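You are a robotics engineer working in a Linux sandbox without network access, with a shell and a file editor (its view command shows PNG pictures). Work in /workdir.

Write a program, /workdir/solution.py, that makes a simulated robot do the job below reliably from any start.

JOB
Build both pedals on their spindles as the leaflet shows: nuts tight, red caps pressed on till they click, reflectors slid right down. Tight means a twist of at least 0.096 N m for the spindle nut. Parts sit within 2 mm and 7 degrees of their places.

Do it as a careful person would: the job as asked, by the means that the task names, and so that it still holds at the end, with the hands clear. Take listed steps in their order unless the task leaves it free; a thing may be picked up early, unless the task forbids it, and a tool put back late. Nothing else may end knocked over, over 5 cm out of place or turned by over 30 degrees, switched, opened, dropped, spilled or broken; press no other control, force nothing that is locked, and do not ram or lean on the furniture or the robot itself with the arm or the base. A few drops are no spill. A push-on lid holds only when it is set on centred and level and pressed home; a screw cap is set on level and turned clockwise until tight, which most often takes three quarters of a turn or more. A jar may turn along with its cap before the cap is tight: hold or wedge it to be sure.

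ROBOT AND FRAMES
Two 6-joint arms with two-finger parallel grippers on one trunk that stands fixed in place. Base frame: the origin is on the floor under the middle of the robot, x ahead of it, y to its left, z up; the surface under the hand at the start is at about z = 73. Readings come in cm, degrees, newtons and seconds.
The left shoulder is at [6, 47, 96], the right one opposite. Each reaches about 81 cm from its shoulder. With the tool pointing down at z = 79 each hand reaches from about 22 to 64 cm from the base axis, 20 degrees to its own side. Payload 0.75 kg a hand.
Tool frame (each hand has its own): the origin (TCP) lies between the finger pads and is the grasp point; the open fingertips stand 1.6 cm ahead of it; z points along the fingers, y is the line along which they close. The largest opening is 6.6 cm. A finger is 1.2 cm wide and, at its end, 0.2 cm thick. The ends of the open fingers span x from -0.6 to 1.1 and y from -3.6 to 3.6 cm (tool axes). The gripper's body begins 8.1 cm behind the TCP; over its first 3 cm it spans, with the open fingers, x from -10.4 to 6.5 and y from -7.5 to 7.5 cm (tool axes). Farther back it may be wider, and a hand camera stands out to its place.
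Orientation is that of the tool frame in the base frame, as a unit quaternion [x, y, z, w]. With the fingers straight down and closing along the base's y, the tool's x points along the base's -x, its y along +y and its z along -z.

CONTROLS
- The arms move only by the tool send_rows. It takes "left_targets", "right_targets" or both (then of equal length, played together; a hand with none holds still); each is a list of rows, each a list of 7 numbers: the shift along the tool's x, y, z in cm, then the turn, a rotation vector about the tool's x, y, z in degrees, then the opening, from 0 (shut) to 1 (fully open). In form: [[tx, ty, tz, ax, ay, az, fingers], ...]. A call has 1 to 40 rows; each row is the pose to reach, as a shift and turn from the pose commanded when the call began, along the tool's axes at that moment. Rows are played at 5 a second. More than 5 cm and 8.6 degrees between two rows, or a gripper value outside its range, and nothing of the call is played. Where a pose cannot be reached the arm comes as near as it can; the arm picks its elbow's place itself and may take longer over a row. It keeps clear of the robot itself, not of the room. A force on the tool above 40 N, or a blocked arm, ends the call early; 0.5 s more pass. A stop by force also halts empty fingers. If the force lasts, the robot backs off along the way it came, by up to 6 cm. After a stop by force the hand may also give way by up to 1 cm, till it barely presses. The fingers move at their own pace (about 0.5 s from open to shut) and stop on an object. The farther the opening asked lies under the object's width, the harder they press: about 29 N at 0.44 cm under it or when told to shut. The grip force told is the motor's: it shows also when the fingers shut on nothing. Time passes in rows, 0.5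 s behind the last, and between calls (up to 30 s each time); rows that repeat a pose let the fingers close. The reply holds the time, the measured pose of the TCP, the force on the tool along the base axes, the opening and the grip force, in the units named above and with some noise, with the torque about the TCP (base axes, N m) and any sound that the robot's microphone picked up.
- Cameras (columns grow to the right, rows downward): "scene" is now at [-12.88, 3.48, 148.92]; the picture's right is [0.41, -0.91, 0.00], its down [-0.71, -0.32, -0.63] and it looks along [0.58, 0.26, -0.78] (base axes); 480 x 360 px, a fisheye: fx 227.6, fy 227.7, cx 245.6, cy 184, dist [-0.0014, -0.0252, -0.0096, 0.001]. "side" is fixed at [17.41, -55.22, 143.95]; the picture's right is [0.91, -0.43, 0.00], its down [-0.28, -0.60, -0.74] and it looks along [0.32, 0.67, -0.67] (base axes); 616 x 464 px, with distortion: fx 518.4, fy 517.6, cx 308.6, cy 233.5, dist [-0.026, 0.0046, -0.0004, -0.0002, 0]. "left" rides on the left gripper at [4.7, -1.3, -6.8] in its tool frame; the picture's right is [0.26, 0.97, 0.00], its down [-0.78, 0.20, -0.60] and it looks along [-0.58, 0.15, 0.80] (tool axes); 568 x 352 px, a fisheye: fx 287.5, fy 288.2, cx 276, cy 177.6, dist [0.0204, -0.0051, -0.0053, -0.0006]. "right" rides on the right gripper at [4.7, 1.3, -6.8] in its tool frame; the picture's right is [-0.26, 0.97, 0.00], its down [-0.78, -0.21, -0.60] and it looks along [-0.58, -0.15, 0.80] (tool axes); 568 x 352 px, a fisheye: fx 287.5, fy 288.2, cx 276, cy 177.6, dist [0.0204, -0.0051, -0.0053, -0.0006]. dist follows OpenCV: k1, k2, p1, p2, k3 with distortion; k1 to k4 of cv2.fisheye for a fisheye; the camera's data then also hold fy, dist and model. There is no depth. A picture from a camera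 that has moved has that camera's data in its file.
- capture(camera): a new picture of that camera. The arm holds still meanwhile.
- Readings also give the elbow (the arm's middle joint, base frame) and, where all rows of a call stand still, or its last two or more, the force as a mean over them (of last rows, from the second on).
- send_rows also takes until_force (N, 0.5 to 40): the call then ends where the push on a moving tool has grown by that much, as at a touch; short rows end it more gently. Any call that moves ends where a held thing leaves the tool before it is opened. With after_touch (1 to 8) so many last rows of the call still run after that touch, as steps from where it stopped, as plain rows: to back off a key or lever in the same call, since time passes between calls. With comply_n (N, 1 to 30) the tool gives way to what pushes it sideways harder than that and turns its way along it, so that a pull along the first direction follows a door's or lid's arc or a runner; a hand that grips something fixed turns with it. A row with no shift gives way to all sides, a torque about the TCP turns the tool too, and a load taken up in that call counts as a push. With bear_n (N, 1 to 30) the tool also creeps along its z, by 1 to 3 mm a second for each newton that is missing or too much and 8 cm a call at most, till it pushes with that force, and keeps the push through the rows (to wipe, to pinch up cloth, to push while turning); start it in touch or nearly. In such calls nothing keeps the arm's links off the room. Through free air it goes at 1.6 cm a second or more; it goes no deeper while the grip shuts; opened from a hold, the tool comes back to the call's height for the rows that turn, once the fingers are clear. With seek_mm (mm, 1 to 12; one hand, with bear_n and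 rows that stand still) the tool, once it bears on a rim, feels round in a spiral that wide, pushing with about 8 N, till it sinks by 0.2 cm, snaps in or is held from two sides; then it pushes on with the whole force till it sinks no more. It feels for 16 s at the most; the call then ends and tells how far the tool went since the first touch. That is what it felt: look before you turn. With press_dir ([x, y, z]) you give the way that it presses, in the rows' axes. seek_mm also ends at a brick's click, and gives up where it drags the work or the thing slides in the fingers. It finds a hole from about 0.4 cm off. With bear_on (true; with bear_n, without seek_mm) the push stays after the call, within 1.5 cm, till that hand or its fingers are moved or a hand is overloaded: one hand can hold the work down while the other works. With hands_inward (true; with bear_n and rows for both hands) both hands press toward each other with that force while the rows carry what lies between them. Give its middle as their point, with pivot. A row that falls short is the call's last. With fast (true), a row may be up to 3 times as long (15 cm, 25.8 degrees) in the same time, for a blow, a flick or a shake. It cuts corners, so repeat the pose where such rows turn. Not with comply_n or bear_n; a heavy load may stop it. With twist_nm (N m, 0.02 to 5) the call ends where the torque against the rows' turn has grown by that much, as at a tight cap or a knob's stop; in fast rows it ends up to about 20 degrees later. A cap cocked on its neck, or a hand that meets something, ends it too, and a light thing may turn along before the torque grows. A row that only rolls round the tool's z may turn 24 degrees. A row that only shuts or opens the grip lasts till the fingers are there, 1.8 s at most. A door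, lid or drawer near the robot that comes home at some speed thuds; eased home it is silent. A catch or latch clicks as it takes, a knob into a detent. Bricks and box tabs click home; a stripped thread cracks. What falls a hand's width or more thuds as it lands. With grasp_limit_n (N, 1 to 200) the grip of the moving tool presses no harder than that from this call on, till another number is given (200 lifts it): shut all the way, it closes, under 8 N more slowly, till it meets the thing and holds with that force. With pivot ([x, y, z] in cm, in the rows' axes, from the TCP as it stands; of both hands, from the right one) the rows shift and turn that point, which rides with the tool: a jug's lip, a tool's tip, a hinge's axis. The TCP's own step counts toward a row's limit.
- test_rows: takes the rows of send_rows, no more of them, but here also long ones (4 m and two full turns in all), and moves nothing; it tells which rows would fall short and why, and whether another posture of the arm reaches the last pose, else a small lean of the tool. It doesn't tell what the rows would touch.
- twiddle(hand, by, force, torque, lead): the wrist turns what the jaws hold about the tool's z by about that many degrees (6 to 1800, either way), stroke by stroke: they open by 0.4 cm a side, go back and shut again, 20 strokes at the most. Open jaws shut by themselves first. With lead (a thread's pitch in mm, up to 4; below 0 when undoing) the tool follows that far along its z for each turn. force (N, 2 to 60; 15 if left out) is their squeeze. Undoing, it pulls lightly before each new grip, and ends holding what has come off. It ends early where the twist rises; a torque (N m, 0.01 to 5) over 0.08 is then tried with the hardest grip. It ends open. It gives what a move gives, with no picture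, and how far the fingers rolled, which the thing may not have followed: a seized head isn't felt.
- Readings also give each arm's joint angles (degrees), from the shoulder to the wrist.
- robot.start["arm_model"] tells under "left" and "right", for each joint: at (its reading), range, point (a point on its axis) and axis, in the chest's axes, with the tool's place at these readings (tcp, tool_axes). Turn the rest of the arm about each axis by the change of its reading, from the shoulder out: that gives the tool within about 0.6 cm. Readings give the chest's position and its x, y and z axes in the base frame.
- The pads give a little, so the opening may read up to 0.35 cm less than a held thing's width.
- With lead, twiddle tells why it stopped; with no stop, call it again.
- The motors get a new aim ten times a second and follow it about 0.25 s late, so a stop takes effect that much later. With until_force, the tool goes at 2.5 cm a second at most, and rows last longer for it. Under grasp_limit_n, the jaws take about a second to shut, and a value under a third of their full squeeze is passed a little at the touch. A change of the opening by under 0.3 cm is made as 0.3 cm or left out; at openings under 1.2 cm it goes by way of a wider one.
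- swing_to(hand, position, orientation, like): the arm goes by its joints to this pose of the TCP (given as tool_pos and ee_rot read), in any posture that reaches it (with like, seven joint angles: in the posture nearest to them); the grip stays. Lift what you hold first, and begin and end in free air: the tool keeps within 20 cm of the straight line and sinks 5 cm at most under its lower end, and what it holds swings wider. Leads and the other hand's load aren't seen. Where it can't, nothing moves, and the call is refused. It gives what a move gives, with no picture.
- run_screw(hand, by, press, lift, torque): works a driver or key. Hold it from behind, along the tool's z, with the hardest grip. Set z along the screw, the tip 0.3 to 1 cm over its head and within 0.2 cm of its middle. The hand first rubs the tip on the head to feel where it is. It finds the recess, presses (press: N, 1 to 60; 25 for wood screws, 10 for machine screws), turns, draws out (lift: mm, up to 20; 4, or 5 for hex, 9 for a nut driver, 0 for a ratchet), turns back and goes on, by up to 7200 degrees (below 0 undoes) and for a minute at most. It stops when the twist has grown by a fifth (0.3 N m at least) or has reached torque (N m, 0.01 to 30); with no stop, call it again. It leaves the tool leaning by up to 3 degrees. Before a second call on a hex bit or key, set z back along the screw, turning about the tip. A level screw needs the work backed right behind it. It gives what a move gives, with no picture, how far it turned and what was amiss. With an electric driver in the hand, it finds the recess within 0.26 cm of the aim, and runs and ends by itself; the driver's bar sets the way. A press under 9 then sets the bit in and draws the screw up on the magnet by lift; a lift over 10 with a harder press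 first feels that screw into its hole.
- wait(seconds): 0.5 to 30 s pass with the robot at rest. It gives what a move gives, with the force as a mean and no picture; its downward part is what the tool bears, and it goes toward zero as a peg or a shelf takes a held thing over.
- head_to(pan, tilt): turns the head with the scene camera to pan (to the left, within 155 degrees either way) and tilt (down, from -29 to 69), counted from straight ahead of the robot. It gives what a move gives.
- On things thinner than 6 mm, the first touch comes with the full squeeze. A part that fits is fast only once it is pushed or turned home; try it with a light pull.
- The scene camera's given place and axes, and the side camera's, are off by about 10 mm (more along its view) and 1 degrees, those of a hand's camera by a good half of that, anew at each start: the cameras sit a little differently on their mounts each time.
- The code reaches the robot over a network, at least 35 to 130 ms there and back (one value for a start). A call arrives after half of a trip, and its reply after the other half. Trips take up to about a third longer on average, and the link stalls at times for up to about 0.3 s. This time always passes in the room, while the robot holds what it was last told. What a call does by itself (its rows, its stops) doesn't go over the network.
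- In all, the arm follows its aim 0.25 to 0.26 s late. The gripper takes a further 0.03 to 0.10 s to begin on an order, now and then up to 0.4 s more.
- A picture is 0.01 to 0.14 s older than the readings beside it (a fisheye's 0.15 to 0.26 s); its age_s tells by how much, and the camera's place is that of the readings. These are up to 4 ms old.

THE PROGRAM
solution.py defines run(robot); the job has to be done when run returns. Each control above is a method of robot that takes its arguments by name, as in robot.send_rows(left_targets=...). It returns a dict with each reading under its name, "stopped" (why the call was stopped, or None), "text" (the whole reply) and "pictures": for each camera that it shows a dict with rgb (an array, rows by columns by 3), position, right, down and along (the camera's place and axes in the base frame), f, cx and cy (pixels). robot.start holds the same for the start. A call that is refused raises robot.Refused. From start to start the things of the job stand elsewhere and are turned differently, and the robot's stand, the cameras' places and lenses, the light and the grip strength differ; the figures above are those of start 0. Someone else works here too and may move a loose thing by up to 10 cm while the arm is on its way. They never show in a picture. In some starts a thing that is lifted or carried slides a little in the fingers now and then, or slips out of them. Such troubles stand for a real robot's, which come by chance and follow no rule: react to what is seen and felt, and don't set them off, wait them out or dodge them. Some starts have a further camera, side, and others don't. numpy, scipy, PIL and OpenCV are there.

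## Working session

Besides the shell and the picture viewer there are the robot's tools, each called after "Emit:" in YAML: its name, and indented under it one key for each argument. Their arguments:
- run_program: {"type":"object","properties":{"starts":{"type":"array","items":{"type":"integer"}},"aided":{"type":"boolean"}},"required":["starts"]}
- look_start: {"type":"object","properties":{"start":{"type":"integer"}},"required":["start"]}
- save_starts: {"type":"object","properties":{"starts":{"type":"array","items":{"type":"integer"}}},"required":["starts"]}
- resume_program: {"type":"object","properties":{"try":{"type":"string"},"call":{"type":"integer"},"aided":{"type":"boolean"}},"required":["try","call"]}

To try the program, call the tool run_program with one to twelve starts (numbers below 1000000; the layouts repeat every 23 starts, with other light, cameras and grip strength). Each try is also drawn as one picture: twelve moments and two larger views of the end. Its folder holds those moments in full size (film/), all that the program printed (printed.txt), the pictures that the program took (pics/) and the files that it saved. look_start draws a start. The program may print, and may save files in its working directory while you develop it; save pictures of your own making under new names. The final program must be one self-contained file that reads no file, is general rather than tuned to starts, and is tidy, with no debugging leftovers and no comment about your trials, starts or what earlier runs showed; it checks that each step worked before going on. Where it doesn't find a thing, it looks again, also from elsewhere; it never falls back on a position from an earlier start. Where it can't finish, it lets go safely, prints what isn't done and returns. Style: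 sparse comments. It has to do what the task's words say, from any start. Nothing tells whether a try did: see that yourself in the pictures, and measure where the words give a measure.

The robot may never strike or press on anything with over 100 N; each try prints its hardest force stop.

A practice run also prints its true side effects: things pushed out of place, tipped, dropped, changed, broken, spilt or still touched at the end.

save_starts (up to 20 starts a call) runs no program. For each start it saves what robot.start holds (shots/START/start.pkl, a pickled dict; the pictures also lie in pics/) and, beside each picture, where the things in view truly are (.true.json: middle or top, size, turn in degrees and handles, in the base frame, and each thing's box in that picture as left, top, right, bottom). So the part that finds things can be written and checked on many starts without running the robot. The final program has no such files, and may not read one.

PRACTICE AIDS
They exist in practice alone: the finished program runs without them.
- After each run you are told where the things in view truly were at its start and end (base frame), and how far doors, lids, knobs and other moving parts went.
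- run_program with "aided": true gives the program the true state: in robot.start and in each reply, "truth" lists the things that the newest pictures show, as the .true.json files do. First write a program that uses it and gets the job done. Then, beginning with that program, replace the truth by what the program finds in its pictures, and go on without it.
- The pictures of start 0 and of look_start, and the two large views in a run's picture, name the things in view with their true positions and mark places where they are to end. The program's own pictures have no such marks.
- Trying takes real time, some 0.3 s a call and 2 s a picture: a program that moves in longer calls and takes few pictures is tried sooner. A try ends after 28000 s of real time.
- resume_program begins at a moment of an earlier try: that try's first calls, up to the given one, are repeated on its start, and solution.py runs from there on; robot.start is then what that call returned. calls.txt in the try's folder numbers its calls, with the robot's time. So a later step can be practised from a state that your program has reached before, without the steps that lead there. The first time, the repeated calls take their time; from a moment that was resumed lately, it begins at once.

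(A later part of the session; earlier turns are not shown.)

```bash
cd /workdir; cat src/a_geom.py src/b_view.py src/c_shapes.py
```

```text
"""Builds a pair of pedals on their spindles: bodies, bearings, nuts, caps, reflectors.

Lengths are in cm, angles in degrees. Poses are 4x4 matrices in the board's frame, whose origin
lies on the board under the middle of the spindle holder. The arms' readings are too coarse for
these fits, so each picture of a hand camera is matched against a model of the parts.
"""
import itertools

import cv2
import numpy as np
from scipy import ndimage
from scipy.spatial.transform import Rotation

DEG = np.pi / 180
EX, EY, EZ = np.eye(3)
HANDS = ("left", "right")


def rx(a):
    c, s = np.cos(a * DEG), np.sin(a * DEG)
    return np.array([[1, 0, 0], [0, c, -s], [0, s, c]])


def ry(a):
    c, s = np.cos(a * DEG), np.sin(a * DEG)
    return np.array([[c, 0, s], [0, 1, 0], [-s, 0, c]])


def rz(a):
    c, s = np.cos(a * DEG), np.sin(a * DEG)
    return np.array([[c, -s, 0], [s, c, 0], [0, 0, 1]])


def rot(vector):
    return cv2.Rodrigues(np.asarray(vector, float) * DEG)[0]


def rotvec(R):
    return Rotation.from_matrix(R).as_rotvec() / DEG


def pose(p=(0, 0, 0), R=None):
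    M = np.eye(4)
    M[:3, 3] = p
    if R is not None:
        M[:3, :3] = R
    return M


def inv(M):
    return pose(-M[:3, :3].T @ M[:3, 3], M[:3, :3].T)


def apply(M, points):
    return np.asarray(points, float) @ M[:3, :3].T + M[:3, 3]


def step(x):
    """The pose for a shift x[:3] and a rotation vector x[3:]."""
    return pose(x[:3], rot(x[3:]))


def unstep(M):
    return np.r_[M[:3, 3], rotvec(M[:3, :3])]


def norm(v):
    return np.linalg.norm(v, axis=-1)


def unit(v):
    return v / np.maximum(norm(v), 1e-12)[..., None]


def wrap(a, period=360):
    return (a + period / 2) % period - period / 2


def heading(v):
    return np.arctan2(v[1], v[0]) / DEG


def angle(a, b):
    return np.arccos(np.clip(unit(a) @ unit(b), -1, 1)) / DEG


def swing(a, b):
    """The shortest rotation that takes direction a to direction b."""
    axis = np.cross(a, b)
    if norm(axis) < 1e-9:
        axis = np.cross(a, EY if abs(a[1]) < 0.9 else EX)
    return rot(unit(axis) * angle(a, b))


def about(point, R):
    return pose(point - R @ point, R)


def aim(azimuth, tilt, flip):
    """Tool axes with level jaws, tilted from straight down; flip puts the camera on top."""
    return rz(azimuth) @ ry(180 - tilt) @ rz(180 if flip else 0)


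GAMMA = 2.2


class View:
    """One picture, with the lens model and the camera's pose."""

    def __init__(self, picture):
        self.rgb = picture["rgb"].astype(np.float32)
        self.f = np.array([picture["f"], picture.get("fy", picture["f"])])
        self.c = np.array([picture["cx"], picture["cy"]])
        self.k = np.asarray(picture.get("dist", np.zeros(4)))[:4]
        self.size = np.array(self.rgb.shape[1::-1])
        axes = np.array([picture["right"], picture["down"], picture["along"]]).T
        self.told = pose(picture["position"], Rotation.from_matrix(axes).as_matrix())
        self.pose = self.told
        self.light = (self.rgb / 255) ** GAMMA
        self.tone = tone(cv2.GaussianBlur(self.rgb, (0, 0), 0.8))
        self.hidden = np.zeros(self.rgb.shape[:2], bool)

    def _bend(self, t):
        t2 = t * t
        return 1 + t2 * (self.k[0] + t2 * (self.k[1] + t2 * (self.k[2] + t2 * self.k[3])))

    def pixels(self, X):
        r = np.maximum(np.hypot(X[..., 0], X[..., 1]), 1e-9)
        t = np.arctan2(r, X[..., 2])
        return X[..., :2] * (t * self._bend(np.minimum(t, 1.3)) / r)[..., None] * self.f + self.c

    def rays(self, uv):
        x = (np.asarray(uv, float) - self.c) / self.f
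        bent = np.maximum(norm(x), 1e-9)
        t = bent
        for _ in range(4):
            t = bent / self._bend(np.minimum(t, 1.3))
        return np.concatenate([x * (np.sin(t) / bent)[..., None], np.cos(t)[..., None]], -1)

    def project(self, points):
        return self.pixels(apply(inv(self.pose), points))

    def at_height(self, uv, z):
        d = self.rays(uv) @ self.pose[:3, :3].T
        return self.pose[:3, 3] + d * ((z - self.pose[2, 3]) / np.minimum(d[..., 2], -1e-3))[..., None]

    def shows(self, uv, margin=4):
        inside = np.all((uv >= margin) & (uv <= self.size - 1 - margin), -1)
        inside &= norm((uv - self.c) / self.f) < 1.04
        ij = np.clip(np.round(uv), 0, self.size - 1).astype(int)
        return inside & ~self.hidden[ij[..., 1], ij[..., 0]]

    def normals(self, X, tangent):
        """Pixels of edge points, the edge's normal there, and the pixels per cm along it."""
        uv = self.pixels(X)
        along = (self.pixels(X + 0.01 * tangent) - uv) / 0.01
        return uv, unit(along)[:, ::-1] * [-1, 1], norm(along)

    def slopes(self, X, normal):
        """How far an edge moves along its normal for each cm that its point moves."""
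        uv = self.pixels(X)
        return np.stack([np.sum((self.pixels(X + 0.001 * e) - uv) * normal, 1) for e in np.eye(3)], 1) / 0.001

    def profiles(self, image, uv, normal, offsets):
        line = uv[:, None] + offsets[..., None] * normal[:, None]
        side = normal[:, None, ::-1] * [1, -1]
        taps = [(line + s * side).astype(np.float32) for s in (-1.3, 0, 1.3)]
        return sum(cv2.remap(image, t, None, cv2.INTER_LINEAR, borderMode=cv2.BORDER_REPLICATE) for t in taps) / 3

    def edges(self, uv, normal, change, span):
        """Searches along each normal for the expected change of tone: offsets, and which were found."""
        offsets = np.arange(-span - 2, span + 3, dtype=float)
        size = norm(change)
        level = np.einsum("nkc,nc->nk", self.profiles(self.tone, uv, normal, offsets[None]), unit(change))
        rise = (level[:, 4:] - level[:, :-4]) / size[:, None]
        offsets = offsets[2:-2]
        peak = np.zeros(rise.shape, bool)
        peak[:, 1:-1] = (rise[:, 1:-1] >= rise[:, :-2]) & (rise[:, 1:-1] > rise[:, 2:])
        peak &= self.shows(uv[:, None] + offsets[:, None] * normal[:, None], 2)
        score = np.where(peak, np.minimum(rise, 0.6 + 0.1 * rise) * (1 - 0.5 * (offsets / span) ** 2), 0)
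        best = score.argmax(1)
        found = score.max(1) > 0.14
        at = offsets[best]
        taps = np.arange(-2.5, 2.6, 0.5)
        for _ in range(3):
            rgb = self.profiles(self.light, uv, normal, at[:, None] + taps)
            rise = np.einsum("nkc,nc->nk", np.diff(rgb, axis=1), unit(rgb[:, -2:].sum(1) - rgb[:, :2].sum(1)))
            weight = np.maximum(rise, 0) * np.hanning(len(taps) + 3)[2:-2] + 1e-9
            at = at + np.clip(1.5 * (weight @ (taps[1:] - 0.25)) / weight.sum(1), -1, 1)
        return at, found & (np.abs(at - offsets[best]) < 2.2)


def tone(rgb):
    """Two colour ratios and the brightness, on a log scale: light and shade change them little."""
    r, g, b = np.moveaxis(np.log(np.asarray(rgb, np.float32) + 14), -1, 0)
    return np.stack([1.5 * (r - g), g - b, 0.5 * g], -1)


def robust(residual, scale):
    return 1 / (1 + (residual / scale) ** 2) ** 2


COLOURS = {
    "table": (160, 160, 145), "wood": (222, 175, 112), "green": (85, 122, 103), "paper": (238, 230, 212),
    "peg": (135, 95, 52), "black": (40, 38, 36), "grey": (62, 60, 58), "bore": (14, 13, 12),
    "steel": (140, 133, 122), "blue": (72, 92, 150), "brass": (190, 138, 42), "red": (165, 28, 26),
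    "amber": (205, 100, 16), "slate": (48, 52, 40), "rim": (130, 95, 50), "shine": (205, 200, 195), "none": (0, 0, 0),
}
STUFF = {name: i for i, name in enumerate(COLOURS)}
TONES = tone(list(COLOURS.values()))
TABLE = -1.2


class Shape:
    """A box or an upright cylinder. Its top may look different, also in rings: (radius, stuff)."""

    def __init__(self, centre, half, is_round, stuff, top=None, rings=(), traced=True):
        self.centre, self.half, self.round = np.array(centre, float), np.array(half, float), is_round
        self.stuff, self.top, self.rings, self.traced = STUFF[stuff], STUFF[top or stuff], rings, traced

    def outline(self):
        """Points on the edges in units of the half sizes, their tangents and their spacing."""
        parts = []
        if self.round:
            circles = [(1, 1), (1, -1)] + [(r / self.half[0], 1) for r, _ in self.rings]
            for r, z in circles:
                n = int(12 + 50 * r * self.half[0])
                a = np.arange(n) * 2 * np.pi / n
                parts.append(np.c_[r * np.cos(a), r * np.sin(a), np.full(n, z), -np.sin(a), np.cos(a), 0 * a,
                                   np.full(n, 2 * np.pi * r * self.half[0] / n)])
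            return np.vstack(parts)
        for axis, s1, s2 in itertools.product(range(3), (-1, 1), (-1, 1)):
            n = int(min(2 * self.half[axis] / 0.12, 12 + 2 * self.half[axis] / 0.3)) + 1
            row = np.zeros((n, 7))
            row[:, axis] = (np.arange(n) + 0.5) / n * 2 - 1
            row[:, (axis + 1) % 3], row[:, (axis + 2) % 3] = s1, s2
            row[:, 3 + axis], row[:, 6] = 1, 2 * self.half[axis] / n
            parts.append(row)
        return np.vstack(parts)

    def flanks(self, eye):
        """The two lines along which a cylinder's side is seen edge-on."""
        d = eye[:2] - self.centre[:2]
        if not self.round or norm(d) <= self.half[0] * 1.05:
            return np.zeros((0, 7))
        n = int(2 * self.half[2] / 0.12) + 1
        a = np.repeat(heading(d) * DEG + np.arccos(self.half[0] / norm(d)) * np.array([-1, 1]), n)
        z = np.tile((np.arange(n) + 0.5) / n * 2 - 1, 2)
        return np.c_[np.cos(a), np.sin(a), z, 0 * a, 0 * a, 1 + 0 * a, 0 * a + 2 * self.half[2] / n]

    def hit(self, eye, rays):
        """Distance along each ray to this shape (inf for a miss) and the stuff met there."""
        o = eye - self.centre
        d = np.where(np.abs(rays) < 1e-9, 1e-9, rays)
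        t1, t2 = (-self.half - o) / d, (self.half - o) / d
        near, far = np.minimum(t1, t2), np.maximum(t1, t2)
        if self.round:
            a = d[:, 0] ** 2 + d[:, 1] ** 2
            b = (d[:, :2] @ o[:2]) / a
            root = b * b - (o[:2] @ o[:2] - self.half[0] ** 2) / a
            width = np.where(root > 0, np.sqrt(np.abs(root)), -np.inf)
            near[:, 0] = near[:, 1] = -b - width
            far[:, 0] = far[:, 1] = -b + width
        t = near.max(1)
        t = np.where((t < far.min(1)) & (t > 0), t, np.inf)
        stuff = np.full(len(t), self.stuff)
        if o[2] > self.half[2]:
            on_top = near[:, 2] >= near[:, :2].max(1)
            stuff[on_top] = self.top
            for r, name in self.rings:
                stuff[on_top & (norm(o[:2] + near[:, 2:] * d[:, :2]) < r)] = STUFF[name]
        return t, stuff

    def distance(self, points):
        q = np.abs(points - self.centre)
        q = np.stack([norm(q[..., :2]) - self.half[0], q[..., 2] - self.half[2]], -1) if self.round else q - self.half
        return norm(np.maximum(q, 0)) + np.minimum(q.max(-1), 0)


def box(xs, ys, zs, stuff, **looks):
    spans = np.array([xs, ys, zs], float)
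    return Shape(spans.mean(1), np.abs(spans[:, 1] - spans[:, 0]) / 2, False, stuff, **looks)


def cylinder(x, y, radius, zs, stuff, **looks):
    return Shape((x, y, np.mean(zs)), (radius, radius, (zs[1] - zs[0]) / 2), True, stuff, **looks)


class Model:
    def __init__(self, shapes):
        self.shapes = shapes
        self.outlines = [s.outline() if s.traced else np.zeros((0, 7)) for s in shapes]
        self.centres = np.array([s.centre for s in shapes])
        self.halves = np.array([s.half for s in shapes])
        self.radius = np.max(norm(self.centres) + norm(self.halves))

    def edge_points(self, eye):
        rows = [np.vstack([o, s.flanks(eye)]) if s.traced else o for s, o in zip(self.shapes, self.outlines)]
        owner = np.repeat(np.arange(len(rows)), [len(r) for r in rows])
        rows = np.vstack(rows)
        return self.centres[owner] + rows[:, :3] * self.halves[owner], rows[:, 3:6], rows[:, 6], owner

    def distance(self, points):
        return np.min([s.distance(points) for s in self.shapes], 0)


class Thing:
    def __init__(self, kind, model, M):
        self.kind, self.model, self.pose = kind, model, M

    @property
    def at(self):
        return self.pose[:3, 3]

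    @property
    def axis(self):
        return self.pose[:3, 2]


def cast(things, eye, rays):
    """Distance to the first thing on each ray, its stuff and its index; the table lies behind all."""
    depth = (TABLE - eye[2]) / np.minimum(rays[:, 2], -1e-3)
    stuff, which = np.zeros(len(rays), int), np.full(len(rays), -1)
    for i, thing in enumerate(things):
        o, d = apply(inv(thing.pose), eye), rays @ thing.pose[:3, :3]
        to = thing.model.centres - o
        close = (d @ to.T) ** 2 > np.sum(to * to, 1) - np.sum(thing.model.halves ** 2, 1)
        for shape, mask in zip(thing.model.shapes, close.T):
            rows = np.flatnonzero(mask)
            if len(rows):
                t, s = shape.hit(o, d[rows])
                first = t < depth[rows]
                rows = rows[first]
                depth[rows], stuff[rows], which[rows] = t[first], s[first], i
    return depth, stuff, which


def visible_edges(view, thing, things, gap):
    """The thing's edge points that part two stuffs in this view, with the change of tone across them."""
    eye, R = view.pose[:3, 3], view.pose[:3, :3]
    points, tangents, spacing, owner = thing.model.edge_points(apply(inv(thing.pose), eye))
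    M = inv(view.pose) @ thing.pose
    X = apply(M, points)
    uv, normal, scale = view.normals(X, tangents @ M[:3, :3].T)
    count = np.floor(np.cumsum(np.minimum(spacing * scale / gap, 1)))
    keep = np.flatnonzero((np.diff(count, prepend=0) > 0) & view.shows(uv) & (scale * norm(X) > 60))
    X, uv, normal = X[keep], uv[keep], normal[keep]
    probes = uv + np.array([-2.2, -0.15, 0.15, 2.2])[:, None, None] * normal
    depth, stuff, _ = cast(things, eye, view.rays(probes.reshape(-1, 2)) @ R.T)
    depth, stuff = depth.reshape(4, -1), stuff.reshape(4, -1)
    good = (stuff[1] != stuff[2]) & (stuff[0] == stuff[1]) & (stuff[2] == stuff[3])
    good &= np.all(stuff != STUFF["none"], 0) & (np.abs(depth[1:3].min(0) - norm(X)) < 0.1 + 0.012 * norm(X))
    return points[keep][good], tangents[keep][good], (TONES[stuff[2]] - TONES[stuff[1]])[good], owner[keep][good]


class Match:
    """Edge points of one thing and where a view shows them."""

    def __init__(self, view, thing, things, gap=4):
        self.view, self.thing = view, thing
        self.points, self.tangents, self.change, self.owner = visible_edges(view, thing, things, gap)
        self.found = np.zeros(len(self.points), bool)
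        self.uv = self.normal = np.zeros((len(self.points), 2))

    def search(self, span):
        if len(self.points):
            M = inv(self.view.pose) @ self.thing.pose
            uv, self.normal, _ = self.view.normals(apply(M, self.points), self.tangents @ M[:3, :3].T)
            offset, self.found = self.view.edges(uv, self.normal, self.change, span)
            self.uv = uv + offset[:, None] * self.normal
        return self

    def misses(self):
        X = apply(inv(self.view.pose) @ self.thing.pose, self.points[self.found])
        return np.sum((self.uv[self.found] - self.view.pixels(X)) * self.normal[self.found], 1)

    def camera_slopes(self):
        X = apply(inv(self.view.pose) @ self.thing.pose, self.points[self.found])
        g = self.view.slopes(X, self.normal[self.found])
        return -np.c_[g, np.cross(X, g) * DEG]

    def thing_slopes(self):
        M = inv(self.view.pose) @ self.thing.pose
        g = self.view.slopes(apply(M, self.points[self.found]), self.normal[self.found]) @ M[:3, :3]
        return np.c_[g, np.cross(self.points[self.found], g) * DEG]

    def agreeing(self, within=1.2):
        return int(np.sum(np.abs(self.misses()) < within))
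```

```bash
cd /workdir; cat src/d_fingers.py src/e_parts.py src/f_arm.py src/g_bench.py
```

```text
# Outline of the +y finger with shut jaws, in tool axes: back of the finger, its tip and its far edge.
FINGER_EDGES = np.array([[[0.944, 0.243, 1.543], [1.685, 1.892, -2.2]],
                         [[0.75, 0.0, 1.6], [0.1, 0.0, 1.6]],
                         [[-0.114, 0.01, 1.4], [-2.106, 0.569, -4.014]]])
FINGER_INWARD = np.array([[0.1, -0.3, -0.5], [0, 0.1, -0.5], [0.3, 0.3, 0]])
FINGER_LUMPS = [np.array(lump) for lump in (
    [[0.95, 0, 1.6], [0.95, 0.22, 1.6], [-0.05, 0, 1.6], [-0.05, 0.22, 1.6], [1.95, 0.5, -3.6], [1.95, 2.5, -3.6],
     [-3.1, 0.85, -6.7], [-3.1, 3.0, -6.7]],
    [[x, y, z] for x, z in ((1.9, -3.5), (2.55, -4.3), (2.6, -5.0), (1.9, -6.6), (-3.1, -6.6)) for y in (0.6, 3.1)])]


def finger_mask(view, mount, width):
    mask = np.zeros(view.hidden.shape, np.uint8)
    share = np.linspace(0, 1, 7)[:, None, None, None]
    for side, lump in itertools.product((1, -1), FINGER_LUMPS):
        corners = apply(inv(mount), (lump + [0, width / 2, 0]) * [1, side, 1])
        uv = view.pixels(corners[:, None] * share + corners[None] * (1 - share)).reshape(-1, 2)
        cv2.fillConvexPoly(mask, cv2.convexHull(np.round(uv).astype(np.int32)), 1)
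    return cv2.dilate(mask, np.ones((5, 5), np.uint8)) > 0


def finger_edges(view, mount, width):
    rows = []
    for side in (1, -1):
        for (a, b), inward, n in zip(FINGER_EDGES, FINGER_INWARD, (24, 6, 30)):
            if n == 24 or side * mount[1, 3] < width / 2 - 0.1:
                points = a + (b - a) * np.linspace(0.03, 1, n)[:, None] + [0, width / 2, 0]
                rows.append(np.stack([points, np.tile(unit(b - a), (n, 1)), np.tile(inward, (n, 1))], 1) * [1, side, 1])
    rows, M = np.vstack(rows), inv(mount)
    X = apply(M, rows[:, 0])
    uv, normal, _ = view.normals(X, rows[:, 1] @ M[:3, :3].T)
    inward = view.pixels(apply(M, rows[:, 0] + 0.1 * rows[:, 2])) - uv
    return X, uv, normal * np.sign(np.sum(inward * normal, 1))[:, None]


def fit_mount(shots, told):
    """The camera's true place on the tool, from the fingers' outlines in (view, width) pairs."""
    def contrast(mount):
        _, uv, normal = finger_edges(shots[0][0], mount, shots[0][1])
        across = (uv[:, None] + normal[:, None] * np.array([[-4], [4]])).astype(np.float32)
        level = cv2.remap(light, across, None, cv2.INTER_LINEAR, borderMode=cv2.BORDER_REPLICATE)
        return np.minimum(level[:, 0] - level[:, 1], 0.5).sum()

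    light = cv2.GaussianBlur(shots[0][0].tone[..., 2], (0, 0), 3)
    grid = itertools.product(np.arange(-1.4, 1.5, 0.2), np.arange(-1.2, 1.3, 0.2), np.arange(-2.1, 2.2, 0.3))
    mount = max((pose(shift) @ told for shift in grid), key=contrast)
    prior = np.diag(4 / np.array([0.8, 0.8, 0.8, 0.6, 0.6, 0.6]) ** 2)
    for span in (14, 10, 8, 6, 4, 4, 3, 3):
        slopes, misses = [], []
        for view, width in shots:
            X, uv, normal = finger_edges(view, mount, width)
            offset, found = view.edges(uv, normal, np.tile([0, 0, -0.6], (len(uv), 1)), span)
            g = view.slopes(X[found], normal[found])
            slopes.append(-np.c_[g, np.cross(X[found], g) * DEG])
            misses.append(offset[found])
        x, left = solve(np.vstack(slopes), np.concatenate(misses), prior, unstep(inv(told) @ mount), span)
        mount = mount @ step(x)
    return mount, np.mean(np.abs(left) < 0.7)


def solve(J, misses, prior, offset, span):
    """A robust least-squares step; offset is how far the estimate lies from the prior's middle."""
    x = np.zeros(J.shape[1])
    for scale in np.geomspace(2 * span, max(1.2, span / 3), 6):
        w = robust(misses - J @ x, scale)
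        x = np.linalg.solve(J.T @ (J * w[:, None]) + prior, J.T @ (w * misses) - prior @ offset)
    return x, misses - J @ x


SPINDLE_Y, SEAT, TIP = 6.2, 2.6, 10.8
HEIGHT = {"body": 7.0, "bearing": 0.6, "nut": 0.9, "cap": 2.2, "reflector": 5.6}
RADIUS = {"body": 1.25, "bearing": 0.95, "nut": 0.88, "cap": 1.3}
BOARD = box((-17.5, 13.5), (-40, 40), (TABLE, 0), "rim", top="wood")
SLOT_X = 3.9


def jig_model():
    shapes = [BOARD, box((-16.98, -15.31), (-4.5, 4.5), (0, 0.02), "paper"),
              box((15, 34), (-24, 24), (TABLE, 0.5), "none", traced=False),
              box((19, 34), (-24, 24), (0.5, 9), "none", traced=False),
              box((24, 34), (-24, 24), (9, 26), "none", traced=False)]
    for s in (1, -1):
        shapes += [cylinder(7.55, s * 21.54, 0.55, (0, 2.1), "peg"), cylinder(-3, s * 16.5, 0.71, (0, 0.8), "peg")]
        shapes += [box((-5.31, -2.69), (s * y - 0.885, s * y + 0.885), (0, 1.37), "peg") for y in (24.5, 30)]
    return Model(shapes)


def holder_model():
    shapes = [box((-4.51, 4.51), (-10.46, 10.46), (0, 1.4), "slate", top="green")]
    for s in (1, -1):
        shapes += [cylinder(0, s * SPINDLE_Y, 0.895, (1.4, SEAT), "steel"),
                   cylinder(0, s * SPINDLE_Y, 0.55, (SEAT, 5), "none", traced=False),
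                   cylinder(0, s * SPINDLE_Y, 0.44, (5, 9.7), "none", traced=False),
                   cylinder(0, s * SPINDLE_Y, 0.385, (9.7, TIP), "steel")]
    return Model(shapes)


def body_model():
    shapes = [cylinder(0, 0, 1.25, (0, 6.45), "black"), cylinder(0, 0, 1.11, (6.45, 7), "black")]
    for s in (1, -1):
        shapes += [box((s, s * 3.23), (-0.75, 0.75), zs, "black") for zs in ((5.4, 6.1), (0.32, 1.1))]
        shapes += [box((s * 3.23, s * 3.6), (-1.1, 1.1), (0.3, 6.1), "black"),
                   box((s * 3.6, s * 4.34), (-1.1, 1.1), (0.3, 0.6), "black")]
        for t in (1, -1):
            shapes += [box((s * 3.6, s * 4.34), (t * 0.75, t * 1.1), (0.3, 6.1), "black"),
                       box((s * 4.2, s * 4.34), (t * 0.55, t * 0.75), (0.3, 6.1), "black"),
                       box((s * 3.5, s * 4.1), (t * 1.1, t * 1.24), (0.6, 5.8), "none", traced=False)]
    return Model(shapes)


MODELS = {
    "jig": jig_model(),
    "holder": holder_model(),
    "body": body_model(),
    "bearing": Model([cylinder(0, 0, 0.92, (0, 0.6), "none", top="shine",
                               rings=((0.83, "blue"), (0.58, "shine"), (0.42, "none")))]),
    "nut": Model([cylinder(0, 0, 0.88, (0, 0.85), "brass", rings=((0.45, "none"),))]),
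    "cap": Model([cylinder(0, 0, 1.3, (0, 2.02), "red")]),
    "reflector": Model([box((-0.265, 0.265), (-0.665, 0.665), (0, 5.6), "amber")]),
}
UPPER_ARM, FOREARM, WRIST = np.array([5.955, 0, 30]), 30.0, 19.97
LOWEST, HIGHEST = np.array([-170, -95, 28, -170, 12, -174.5]), np.array([170, 69, 170, 170, 124, 174.5])
MARGIN = np.array([0, 2, 2, 2, 2, 2])
OPENING = 6.6
# How far a command leads a joint that moves backward, and one that moves forward.
LEAD = np.array([[-0.18, -2.8, -0.6, -0.3, -0.4, -0.35], [0.18, -0.45, 0.1, 0.3, 0.2, 0.35]])
LEAD_LIMITS = LEAD - [0.1, 1.0, 0.4, 0.2, 0.3, 0.2], LEAD + [0.1, 0.8, 0.4, 0.2, 0.3, 0.2]
STIFFNESS = np.array([1.0, 4.5, 4.2, 0.25, 1.0, 0.15])  # N m per degree
# Joint offsets, their share that grows with reach, the board's place, and what is left at the tool.
SPREAD = np.r_[np.full(6, 2.0), 0.5, 0.5, 0.5, 1.0, 1.0, 0.5, np.full(3, 0.12), np.full(3, 0.25)]


class Arm:
    """One arm: kinematics, the error of its readings, and moves that allow for the joints' friction."""

    def __init__(self, robot, name):
        self.robot, self.name, self.side = robot, name, 1 if name == "left" else -1
        self.shoulder = np.round(np.add(robot.start["arm_model"][name]["point"][1], robot.start["chest position"]), 1)
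        self.read(robot.start)
        self.lens = inv(self.fk(self.q)) @ View(robot.start["pictures"][name]).told
        self.mount, self.board = self.lens, np.zeros(3)
        self.error, self.cover, self.seen_at = np.zeros(len(SPREAD)), np.diag(SPREAD ** 2), self.q
        self.lead = LEAD
        self.command, self.opening = None, self.width / OPENING
        self.held = self.grip = None

    def read(self, reply):
        def marks(q):
            return np.r_[q / 6, self.fk(q)[:3, 3], self.links(q)[0]]

        q = np.delete(reply[self.name + "_joint angles"], 2)
        slopes = np.array([marks(q + e) - marks(q) for e in 0.01 * np.eye(6)]).T / 0.01
        told = np.r_[q / 6, reply[self.name + "_tool_pos"], reply[self.name + "_elbow"]]
        self.q = q + np.linalg.lstsq(slopes, told - marks(q), rcond=None)[0]
        self.width, self.force = reply[self.name + "_width"], np.array(reply[self.name + "_force"])
        self.reply = reply

    def links(self, q):
        turn = rz(-self.side * q[0])
        elbow = self.shoulder + turn @ ry(q[1]) @ UPPER_ARM
        forearm = turn @ ry(q[1] + q[2] - 90)
        return elbow, elbow + FOREARM * forearm[:, 0], forearm

    def fk(self, q):
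        _, wrist, forearm = self.links(q)
        R = forearm @ rx(-self.side * q[3]) @ ry(q[4]) @ rx(-self.side * q[5]) @ ry(90)
        return pose(wrist + WRIST * R[:, 2], R)

    def ik(self, M, otherwise=None):
        w = M[:3, 3] - WRIST * M[:3, 2] - self.shoulder
        d, upper = norm(w), norm(UPPER_ARM)
        if not 10 < d < upper + FOREARM - 0.02:
            return otherwise
        rise = np.arcsin(w[2] / d)
        lean = 90 - (rise + np.arccos((upper ** 2 + d * d - FOREARM ** 2) / (2 * upper * d))) / DEG
        drop = (np.arccos((FOREARM ** 2 + d * d - upper ** 2) / (2 * FOREARM * d)) - rise) / DEG
        W = (rz(heading(w)) @ ry(drop)).T @ M[:3, :3] @ ry(-90)
        q1 = lean - heading(UPPER_ARM[[2, 0]])
        return np.array([-self.side * heading(w), q1, drop + 90 - q1, -self.side * heading((-W[2, 0], W[1, 0])),
                         angle(W[:, 0], EX), -self.side * heading((W[0, 2], W[0, 1]))])

    def offsets(self, q, error):
        levers = np.sin((np.cumsum(q[[1, 2, 4]]) + [11, 0, 0]) * DEG)
        sag = np.cumsum(levers[::-1])[::-1] / [3, 2, 1] * error[6:9]
        return error[:6] + [0, sag[0], sag[1], 0, sag[2], 0]

    def tool(self, q=None, error=None):
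        """Where the tool truly is at these readings."""
        q, error = self.q if q is None else q, self.error if error is None else error
        return pose(-self.board - error[9:12]) @ self.fk(q + self.offsets(q, error)) @ step(error[12:])

    def joints(self, M, margin=1.0):
        """The readings at which the tool truly is at M, or None out of reach."""
        q = self.ik(pose(self.board + self.error[9:12]) @ M @ inv(step(self.error[12:])))
        if q is not None:
            q = q - self.offsets(q - self.error[:6], self.error)
            if np.all(q >= LOWEST + margin * MARGIN) and np.all(q <= HIGHEST - margin * MARGIN):
                return q

    def camera_slopes(self):
        here = inv(self.tool() @ self.mount)
        return np.array([unstep(here @ self.tool(error=self.error + e) @ self.mount)
                         for e in 1e-3 * np.eye(len(SPREAD))]).T / 1e-3

    def age(self):
        """What was learnt about the error at the tool fades as the arm moves on."""
        keep = np.ones(len(SPREAD))
        keep[12:] = 0.9 * np.exp(-norm(self.q - self.seen_at) / 25)
        self.error, self.seen_at = self.error * keep, self.q
        self.cover = self.cover * np.outer(keep, keep) + np.diag((1 - keep ** 2) * SPREAD ** 2)

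    def learn(self, camera, information):
        A = self.camera_slopes()
        gain = np.linalg.solve(np.linalg.inv(self.cover) + A.T @ information @ A, A.T @ information)
        self.error = self.error + gain @ unstep(inv(self.tool() @ self.mount) @ camera)
        self.cover = (np.eye(len(SPREAD)) - gain @ A) @ self.cover

    def sync(self):
        """Makes the commanded pose known again."""
        self.command = np.clip(self.q + self.lead.mean(0), LOWEST, HIGHEST)
        M = self.fk(self.command)
        self.read(self.robot.swing_to(hand=self.name, position=M[:3, 3].tolist(),
                                      orientation=Rotation.from_matrix(M[:3, :3]).as_quat().tolist(),
                                      like=np.insert(self.command, 2, 0).tolist()))

    def play(self, commands, **options):
        """Sends joint commands as rows. False if the robot stopped on the way."""
        for first in range(0, len(commands), 40):
            part = np.clip(commands[first:first + 40], LOWEST - [0, 5, 4, 4, 4, 0.4], HIGHEST + [0, 0.9, 4, 4, 1.9, 0.4])
            start = inv(self.fk(self.command))
            rows = [unstep(start @ self.fk(q)).tolist() + [float(self.opening)] for q in part]
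            self.read(self.robot.send_rows(**{self.name + "_targets": rows}, **options))
            self.command = part[-1]
            if self.reply["stopped"]:
                print(self.name, "arm stopped:", self.reply["stopped"])
                self.sync()
                return False
        return True

    def between(self, a, b, speed):
        """Joint commands from a to b in steps of at most this many cm and 1.7 times as many degrees."""
        marks = [self.fk(a + (b - a) * s) for s in np.linspace(0, 1, 9)]
        moves = np.array([unstep(inv(M) @ N) for M, N in zip(marks, marks[1:])])
        n = 8 * max(norm(moves[:, :3]).max() / speed, norm(moves[:, 3:]).max() / (1.7 * speed))
        return [a + (b - a) * s for s in np.linspace(0, 1, int(n) + 2)[1:]]

    def follow(self, path, speed=4.0, load=None, **options):
        """Leads the joints through these readings, each one ahead by its friction.

        Without a load the move is taken to be free, and it teaches that friction.
        """
        commands, last = [self.command], self.q
        for q in path:
            way = np.sign(q - last) * (np.abs(q - last) > [0.02, 0.07, 0.1, 0.15, 0.1, 0.2])
            lead = self.lead.mean(0) + way * np.diff(self.lead, axis=0)[0] / 2
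            commands += self.between(commands[-1], q + lead + (0 if load is None else load), speed)
            last = q
        if not self.play(commands[1:], **options):
            return False
        if load is None:
            change = np.clip(last - self.q, -0.4, 0.4) * [0.2, 0.35, 0.2, 0.1, 0.1, 0.1]
            self.lead = np.clip(self.lead + change * [way < 0, way > 0], *LEAD_LIMITS)
        return True

    def rest(self, rows=1, **options):
        """Holds still, with each joint in the middle of its friction."""
        return self.play(self.between(self.command, self.q + self.lead.mean(0), 4)
                         + [self.q + self.lead.mean(0)] * (rows - 1), **options)

    def nudge(self, M, point=(0, 0, 0), load=None):
        """A small move to M. Only three joints take up what a point on the tool is off sideways."""
        q = self.joints(M, 0)
        if q is None:
            return False
        q = np.where(np.abs(q - self.q) < [0, 0, 0.7, 1.0, 0, 1.0], self.q, q)
        here = apply(self.tool(q), point)
        slopes = np.array([apply(self.tool(q + e), point) - here for e in 0.01 * np.eye(6)]).T / 0.01
        free = np.array([1, 1, 0.05, 0.05, 1, 0.05])
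        change = np.linalg.lstsq(np.vstack([slopes * free, 0.03 * np.eye(6)]), np.r_[apply(M, point) - here, np.zeros(6)],
                                 rcond=None)[0]
        return self.follow([q + free * change], 0.25, load)

    def settle(self, M, within, point=(0, 0, 0), height=0.15, tries=10):
        """Brings a point on the tool to where M puts it, within this much sideways."""
        for _ in range(tries):
            miss = apply(M, point) - apply(self.tool(), point)
            level = abs(miss[2]) < height
            if level and norm(miss[:2]) < within and norm(rotvec(M[:3, :3] @ self.tool()[:3, :3].T)) < 1.2:
                return True
            if not self.nudge(pose((0, 0, -miss[2] * (1 if level else 0.15))) @ M, point):
                break
        return False

    def strain(self, force, point, torque=(0, 0, 0)):
        """How far the commands must lead the joints to push with this force at this point."""
        here = self.tool()
        moves = np.array([unstep(self.tool(self.q + e) @ inv(here)) for e in 0.01 * np.eye(6)]) / 0.01
        speeds = (moves[:, :3] / DEG + np.cross(moves[:, 3:], point)) / 100
        return (speeds @ force + moves[:, 3:] @ torque) / STIFFNESS

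    def jaws(self, width, **options):
        self.opening = float(np.clip(width / OPENING, 0, 1))
        return self.rest(3, **options)
class Bench:
    """What stands where, kept up to date from the pictures."""

    def __init__(self, robot):
        self.robot = robot
        self.arms = [Arm(robot, name) for name in HANDS]
        self.jig = Thing("jig", MODELS["jig"], np.eye(4))
        self.holder = Thing("holder", MODELS["holder"], np.eye(4))
        self.things = [self.jig, self.holder]
        self.steady = [self.jig, self.holder]

    def add(self, kind, M):
        self.things.append(Thing(kind, MODELS[kind], M))
        return self.things[-1]

    def carry(self):
        for arm in self.arms:
            if arm.held:
                arm.held.pose = arm.tool() @ arm.grip

    def snap(self, arm):
        view = View(self.robot.capture(camera=arm.name)["pictures"][arm.name])
        arm.q = arm.ik(view.told @ inv(arm.lens), arm.q)
        return view

    def look(self, arm, view=None):
        """Takes a picture and finds the camera's place in it from the things that stand still."""
        if view is None:
            arm.rest()
            view = self.snap(arm)
        view.hidden = finger_mask(view, arm.mount, arm.width)
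        arm.age()
        guess = view.pose = arm.tool() @ arm.mount
        A = arm.camera_slopes()
        cover = A @ arm.cover @ A.T
        prior = 4 * np.linalg.inv(cover)
        doubt = 5 * np.sqrt(np.trace(cover[3:, 3:])) + 15 * np.sqrt(np.trace(cover[:3, :3]))
        for span in [s for s in (45, 30, 20, 13, 8, 5) if s < 3 * doubt] + [4, 3]:
            if arm.held:
                arm.held.pose = view.pose @ inv(arm.mount) @ arm.grip
            matches = [Match(view, thing, self.things).search(span) for thing in self.steady]
            J = np.vstack([m.camera_slopes() for m in matches])
            x, left = solve(J, np.concatenate([m.misses() for m in matches]), prior,
                            unstep(inv(guess) @ view.pose), span)
            view.pose = view.pose @ step(x)
        view.matches = matches
        view.support = np.sum(np.abs(left) < 1) / max(sum(len(m.points) for m in matches), 40)
        if view.support > 0.35:
            arm.learn(view.pose, J.T @ (J * robust(left, 1.2)[:, None]) / 4)
        view.pose = arm.tool() @ arm.mount
        self.carry()
        return view

    def fit(self, thing, views, spread, spans=(12, 8, 5, 4, 3)):
        """Refines a thing's pose; spread gives the doubt in it along and about the board's axes.

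        Returns the share of its edges that agree with the views.
        """
        guess = thing.pose
        R = np.kron(np.eye(2), guess[:3, :3])
        prior = R.T @ np.diag(2 / np.square(spread)) @ R
        for span in spans:
            matches = [Match(view, thing, self.things, 2.5).search(span) for view in views]
            x, left = solve(np.vstack([m.thing_slopes() for m in matches]),
                            np.concatenate([m.misses() for m in matches]), prior,
                            unstep(inv(guess) @ thing.pose), span)
            thing.pose = thing.pose @ step(x)
        thing.matches = matches
        return np.sum(np.abs(left) < 1.2) / max(sum(len(m.points) for m in matches), 12)

    def calibrate(self, arm):
        shots = []
        for width in (OPENING, 3.2):
            arm.jaws(width)
            shots.append((self.snap(arm), arm.width))
        arm.mount, support = fit_mount(shots, arm.lens)
        self.look(arm, shots[-1][0])
        return support
```

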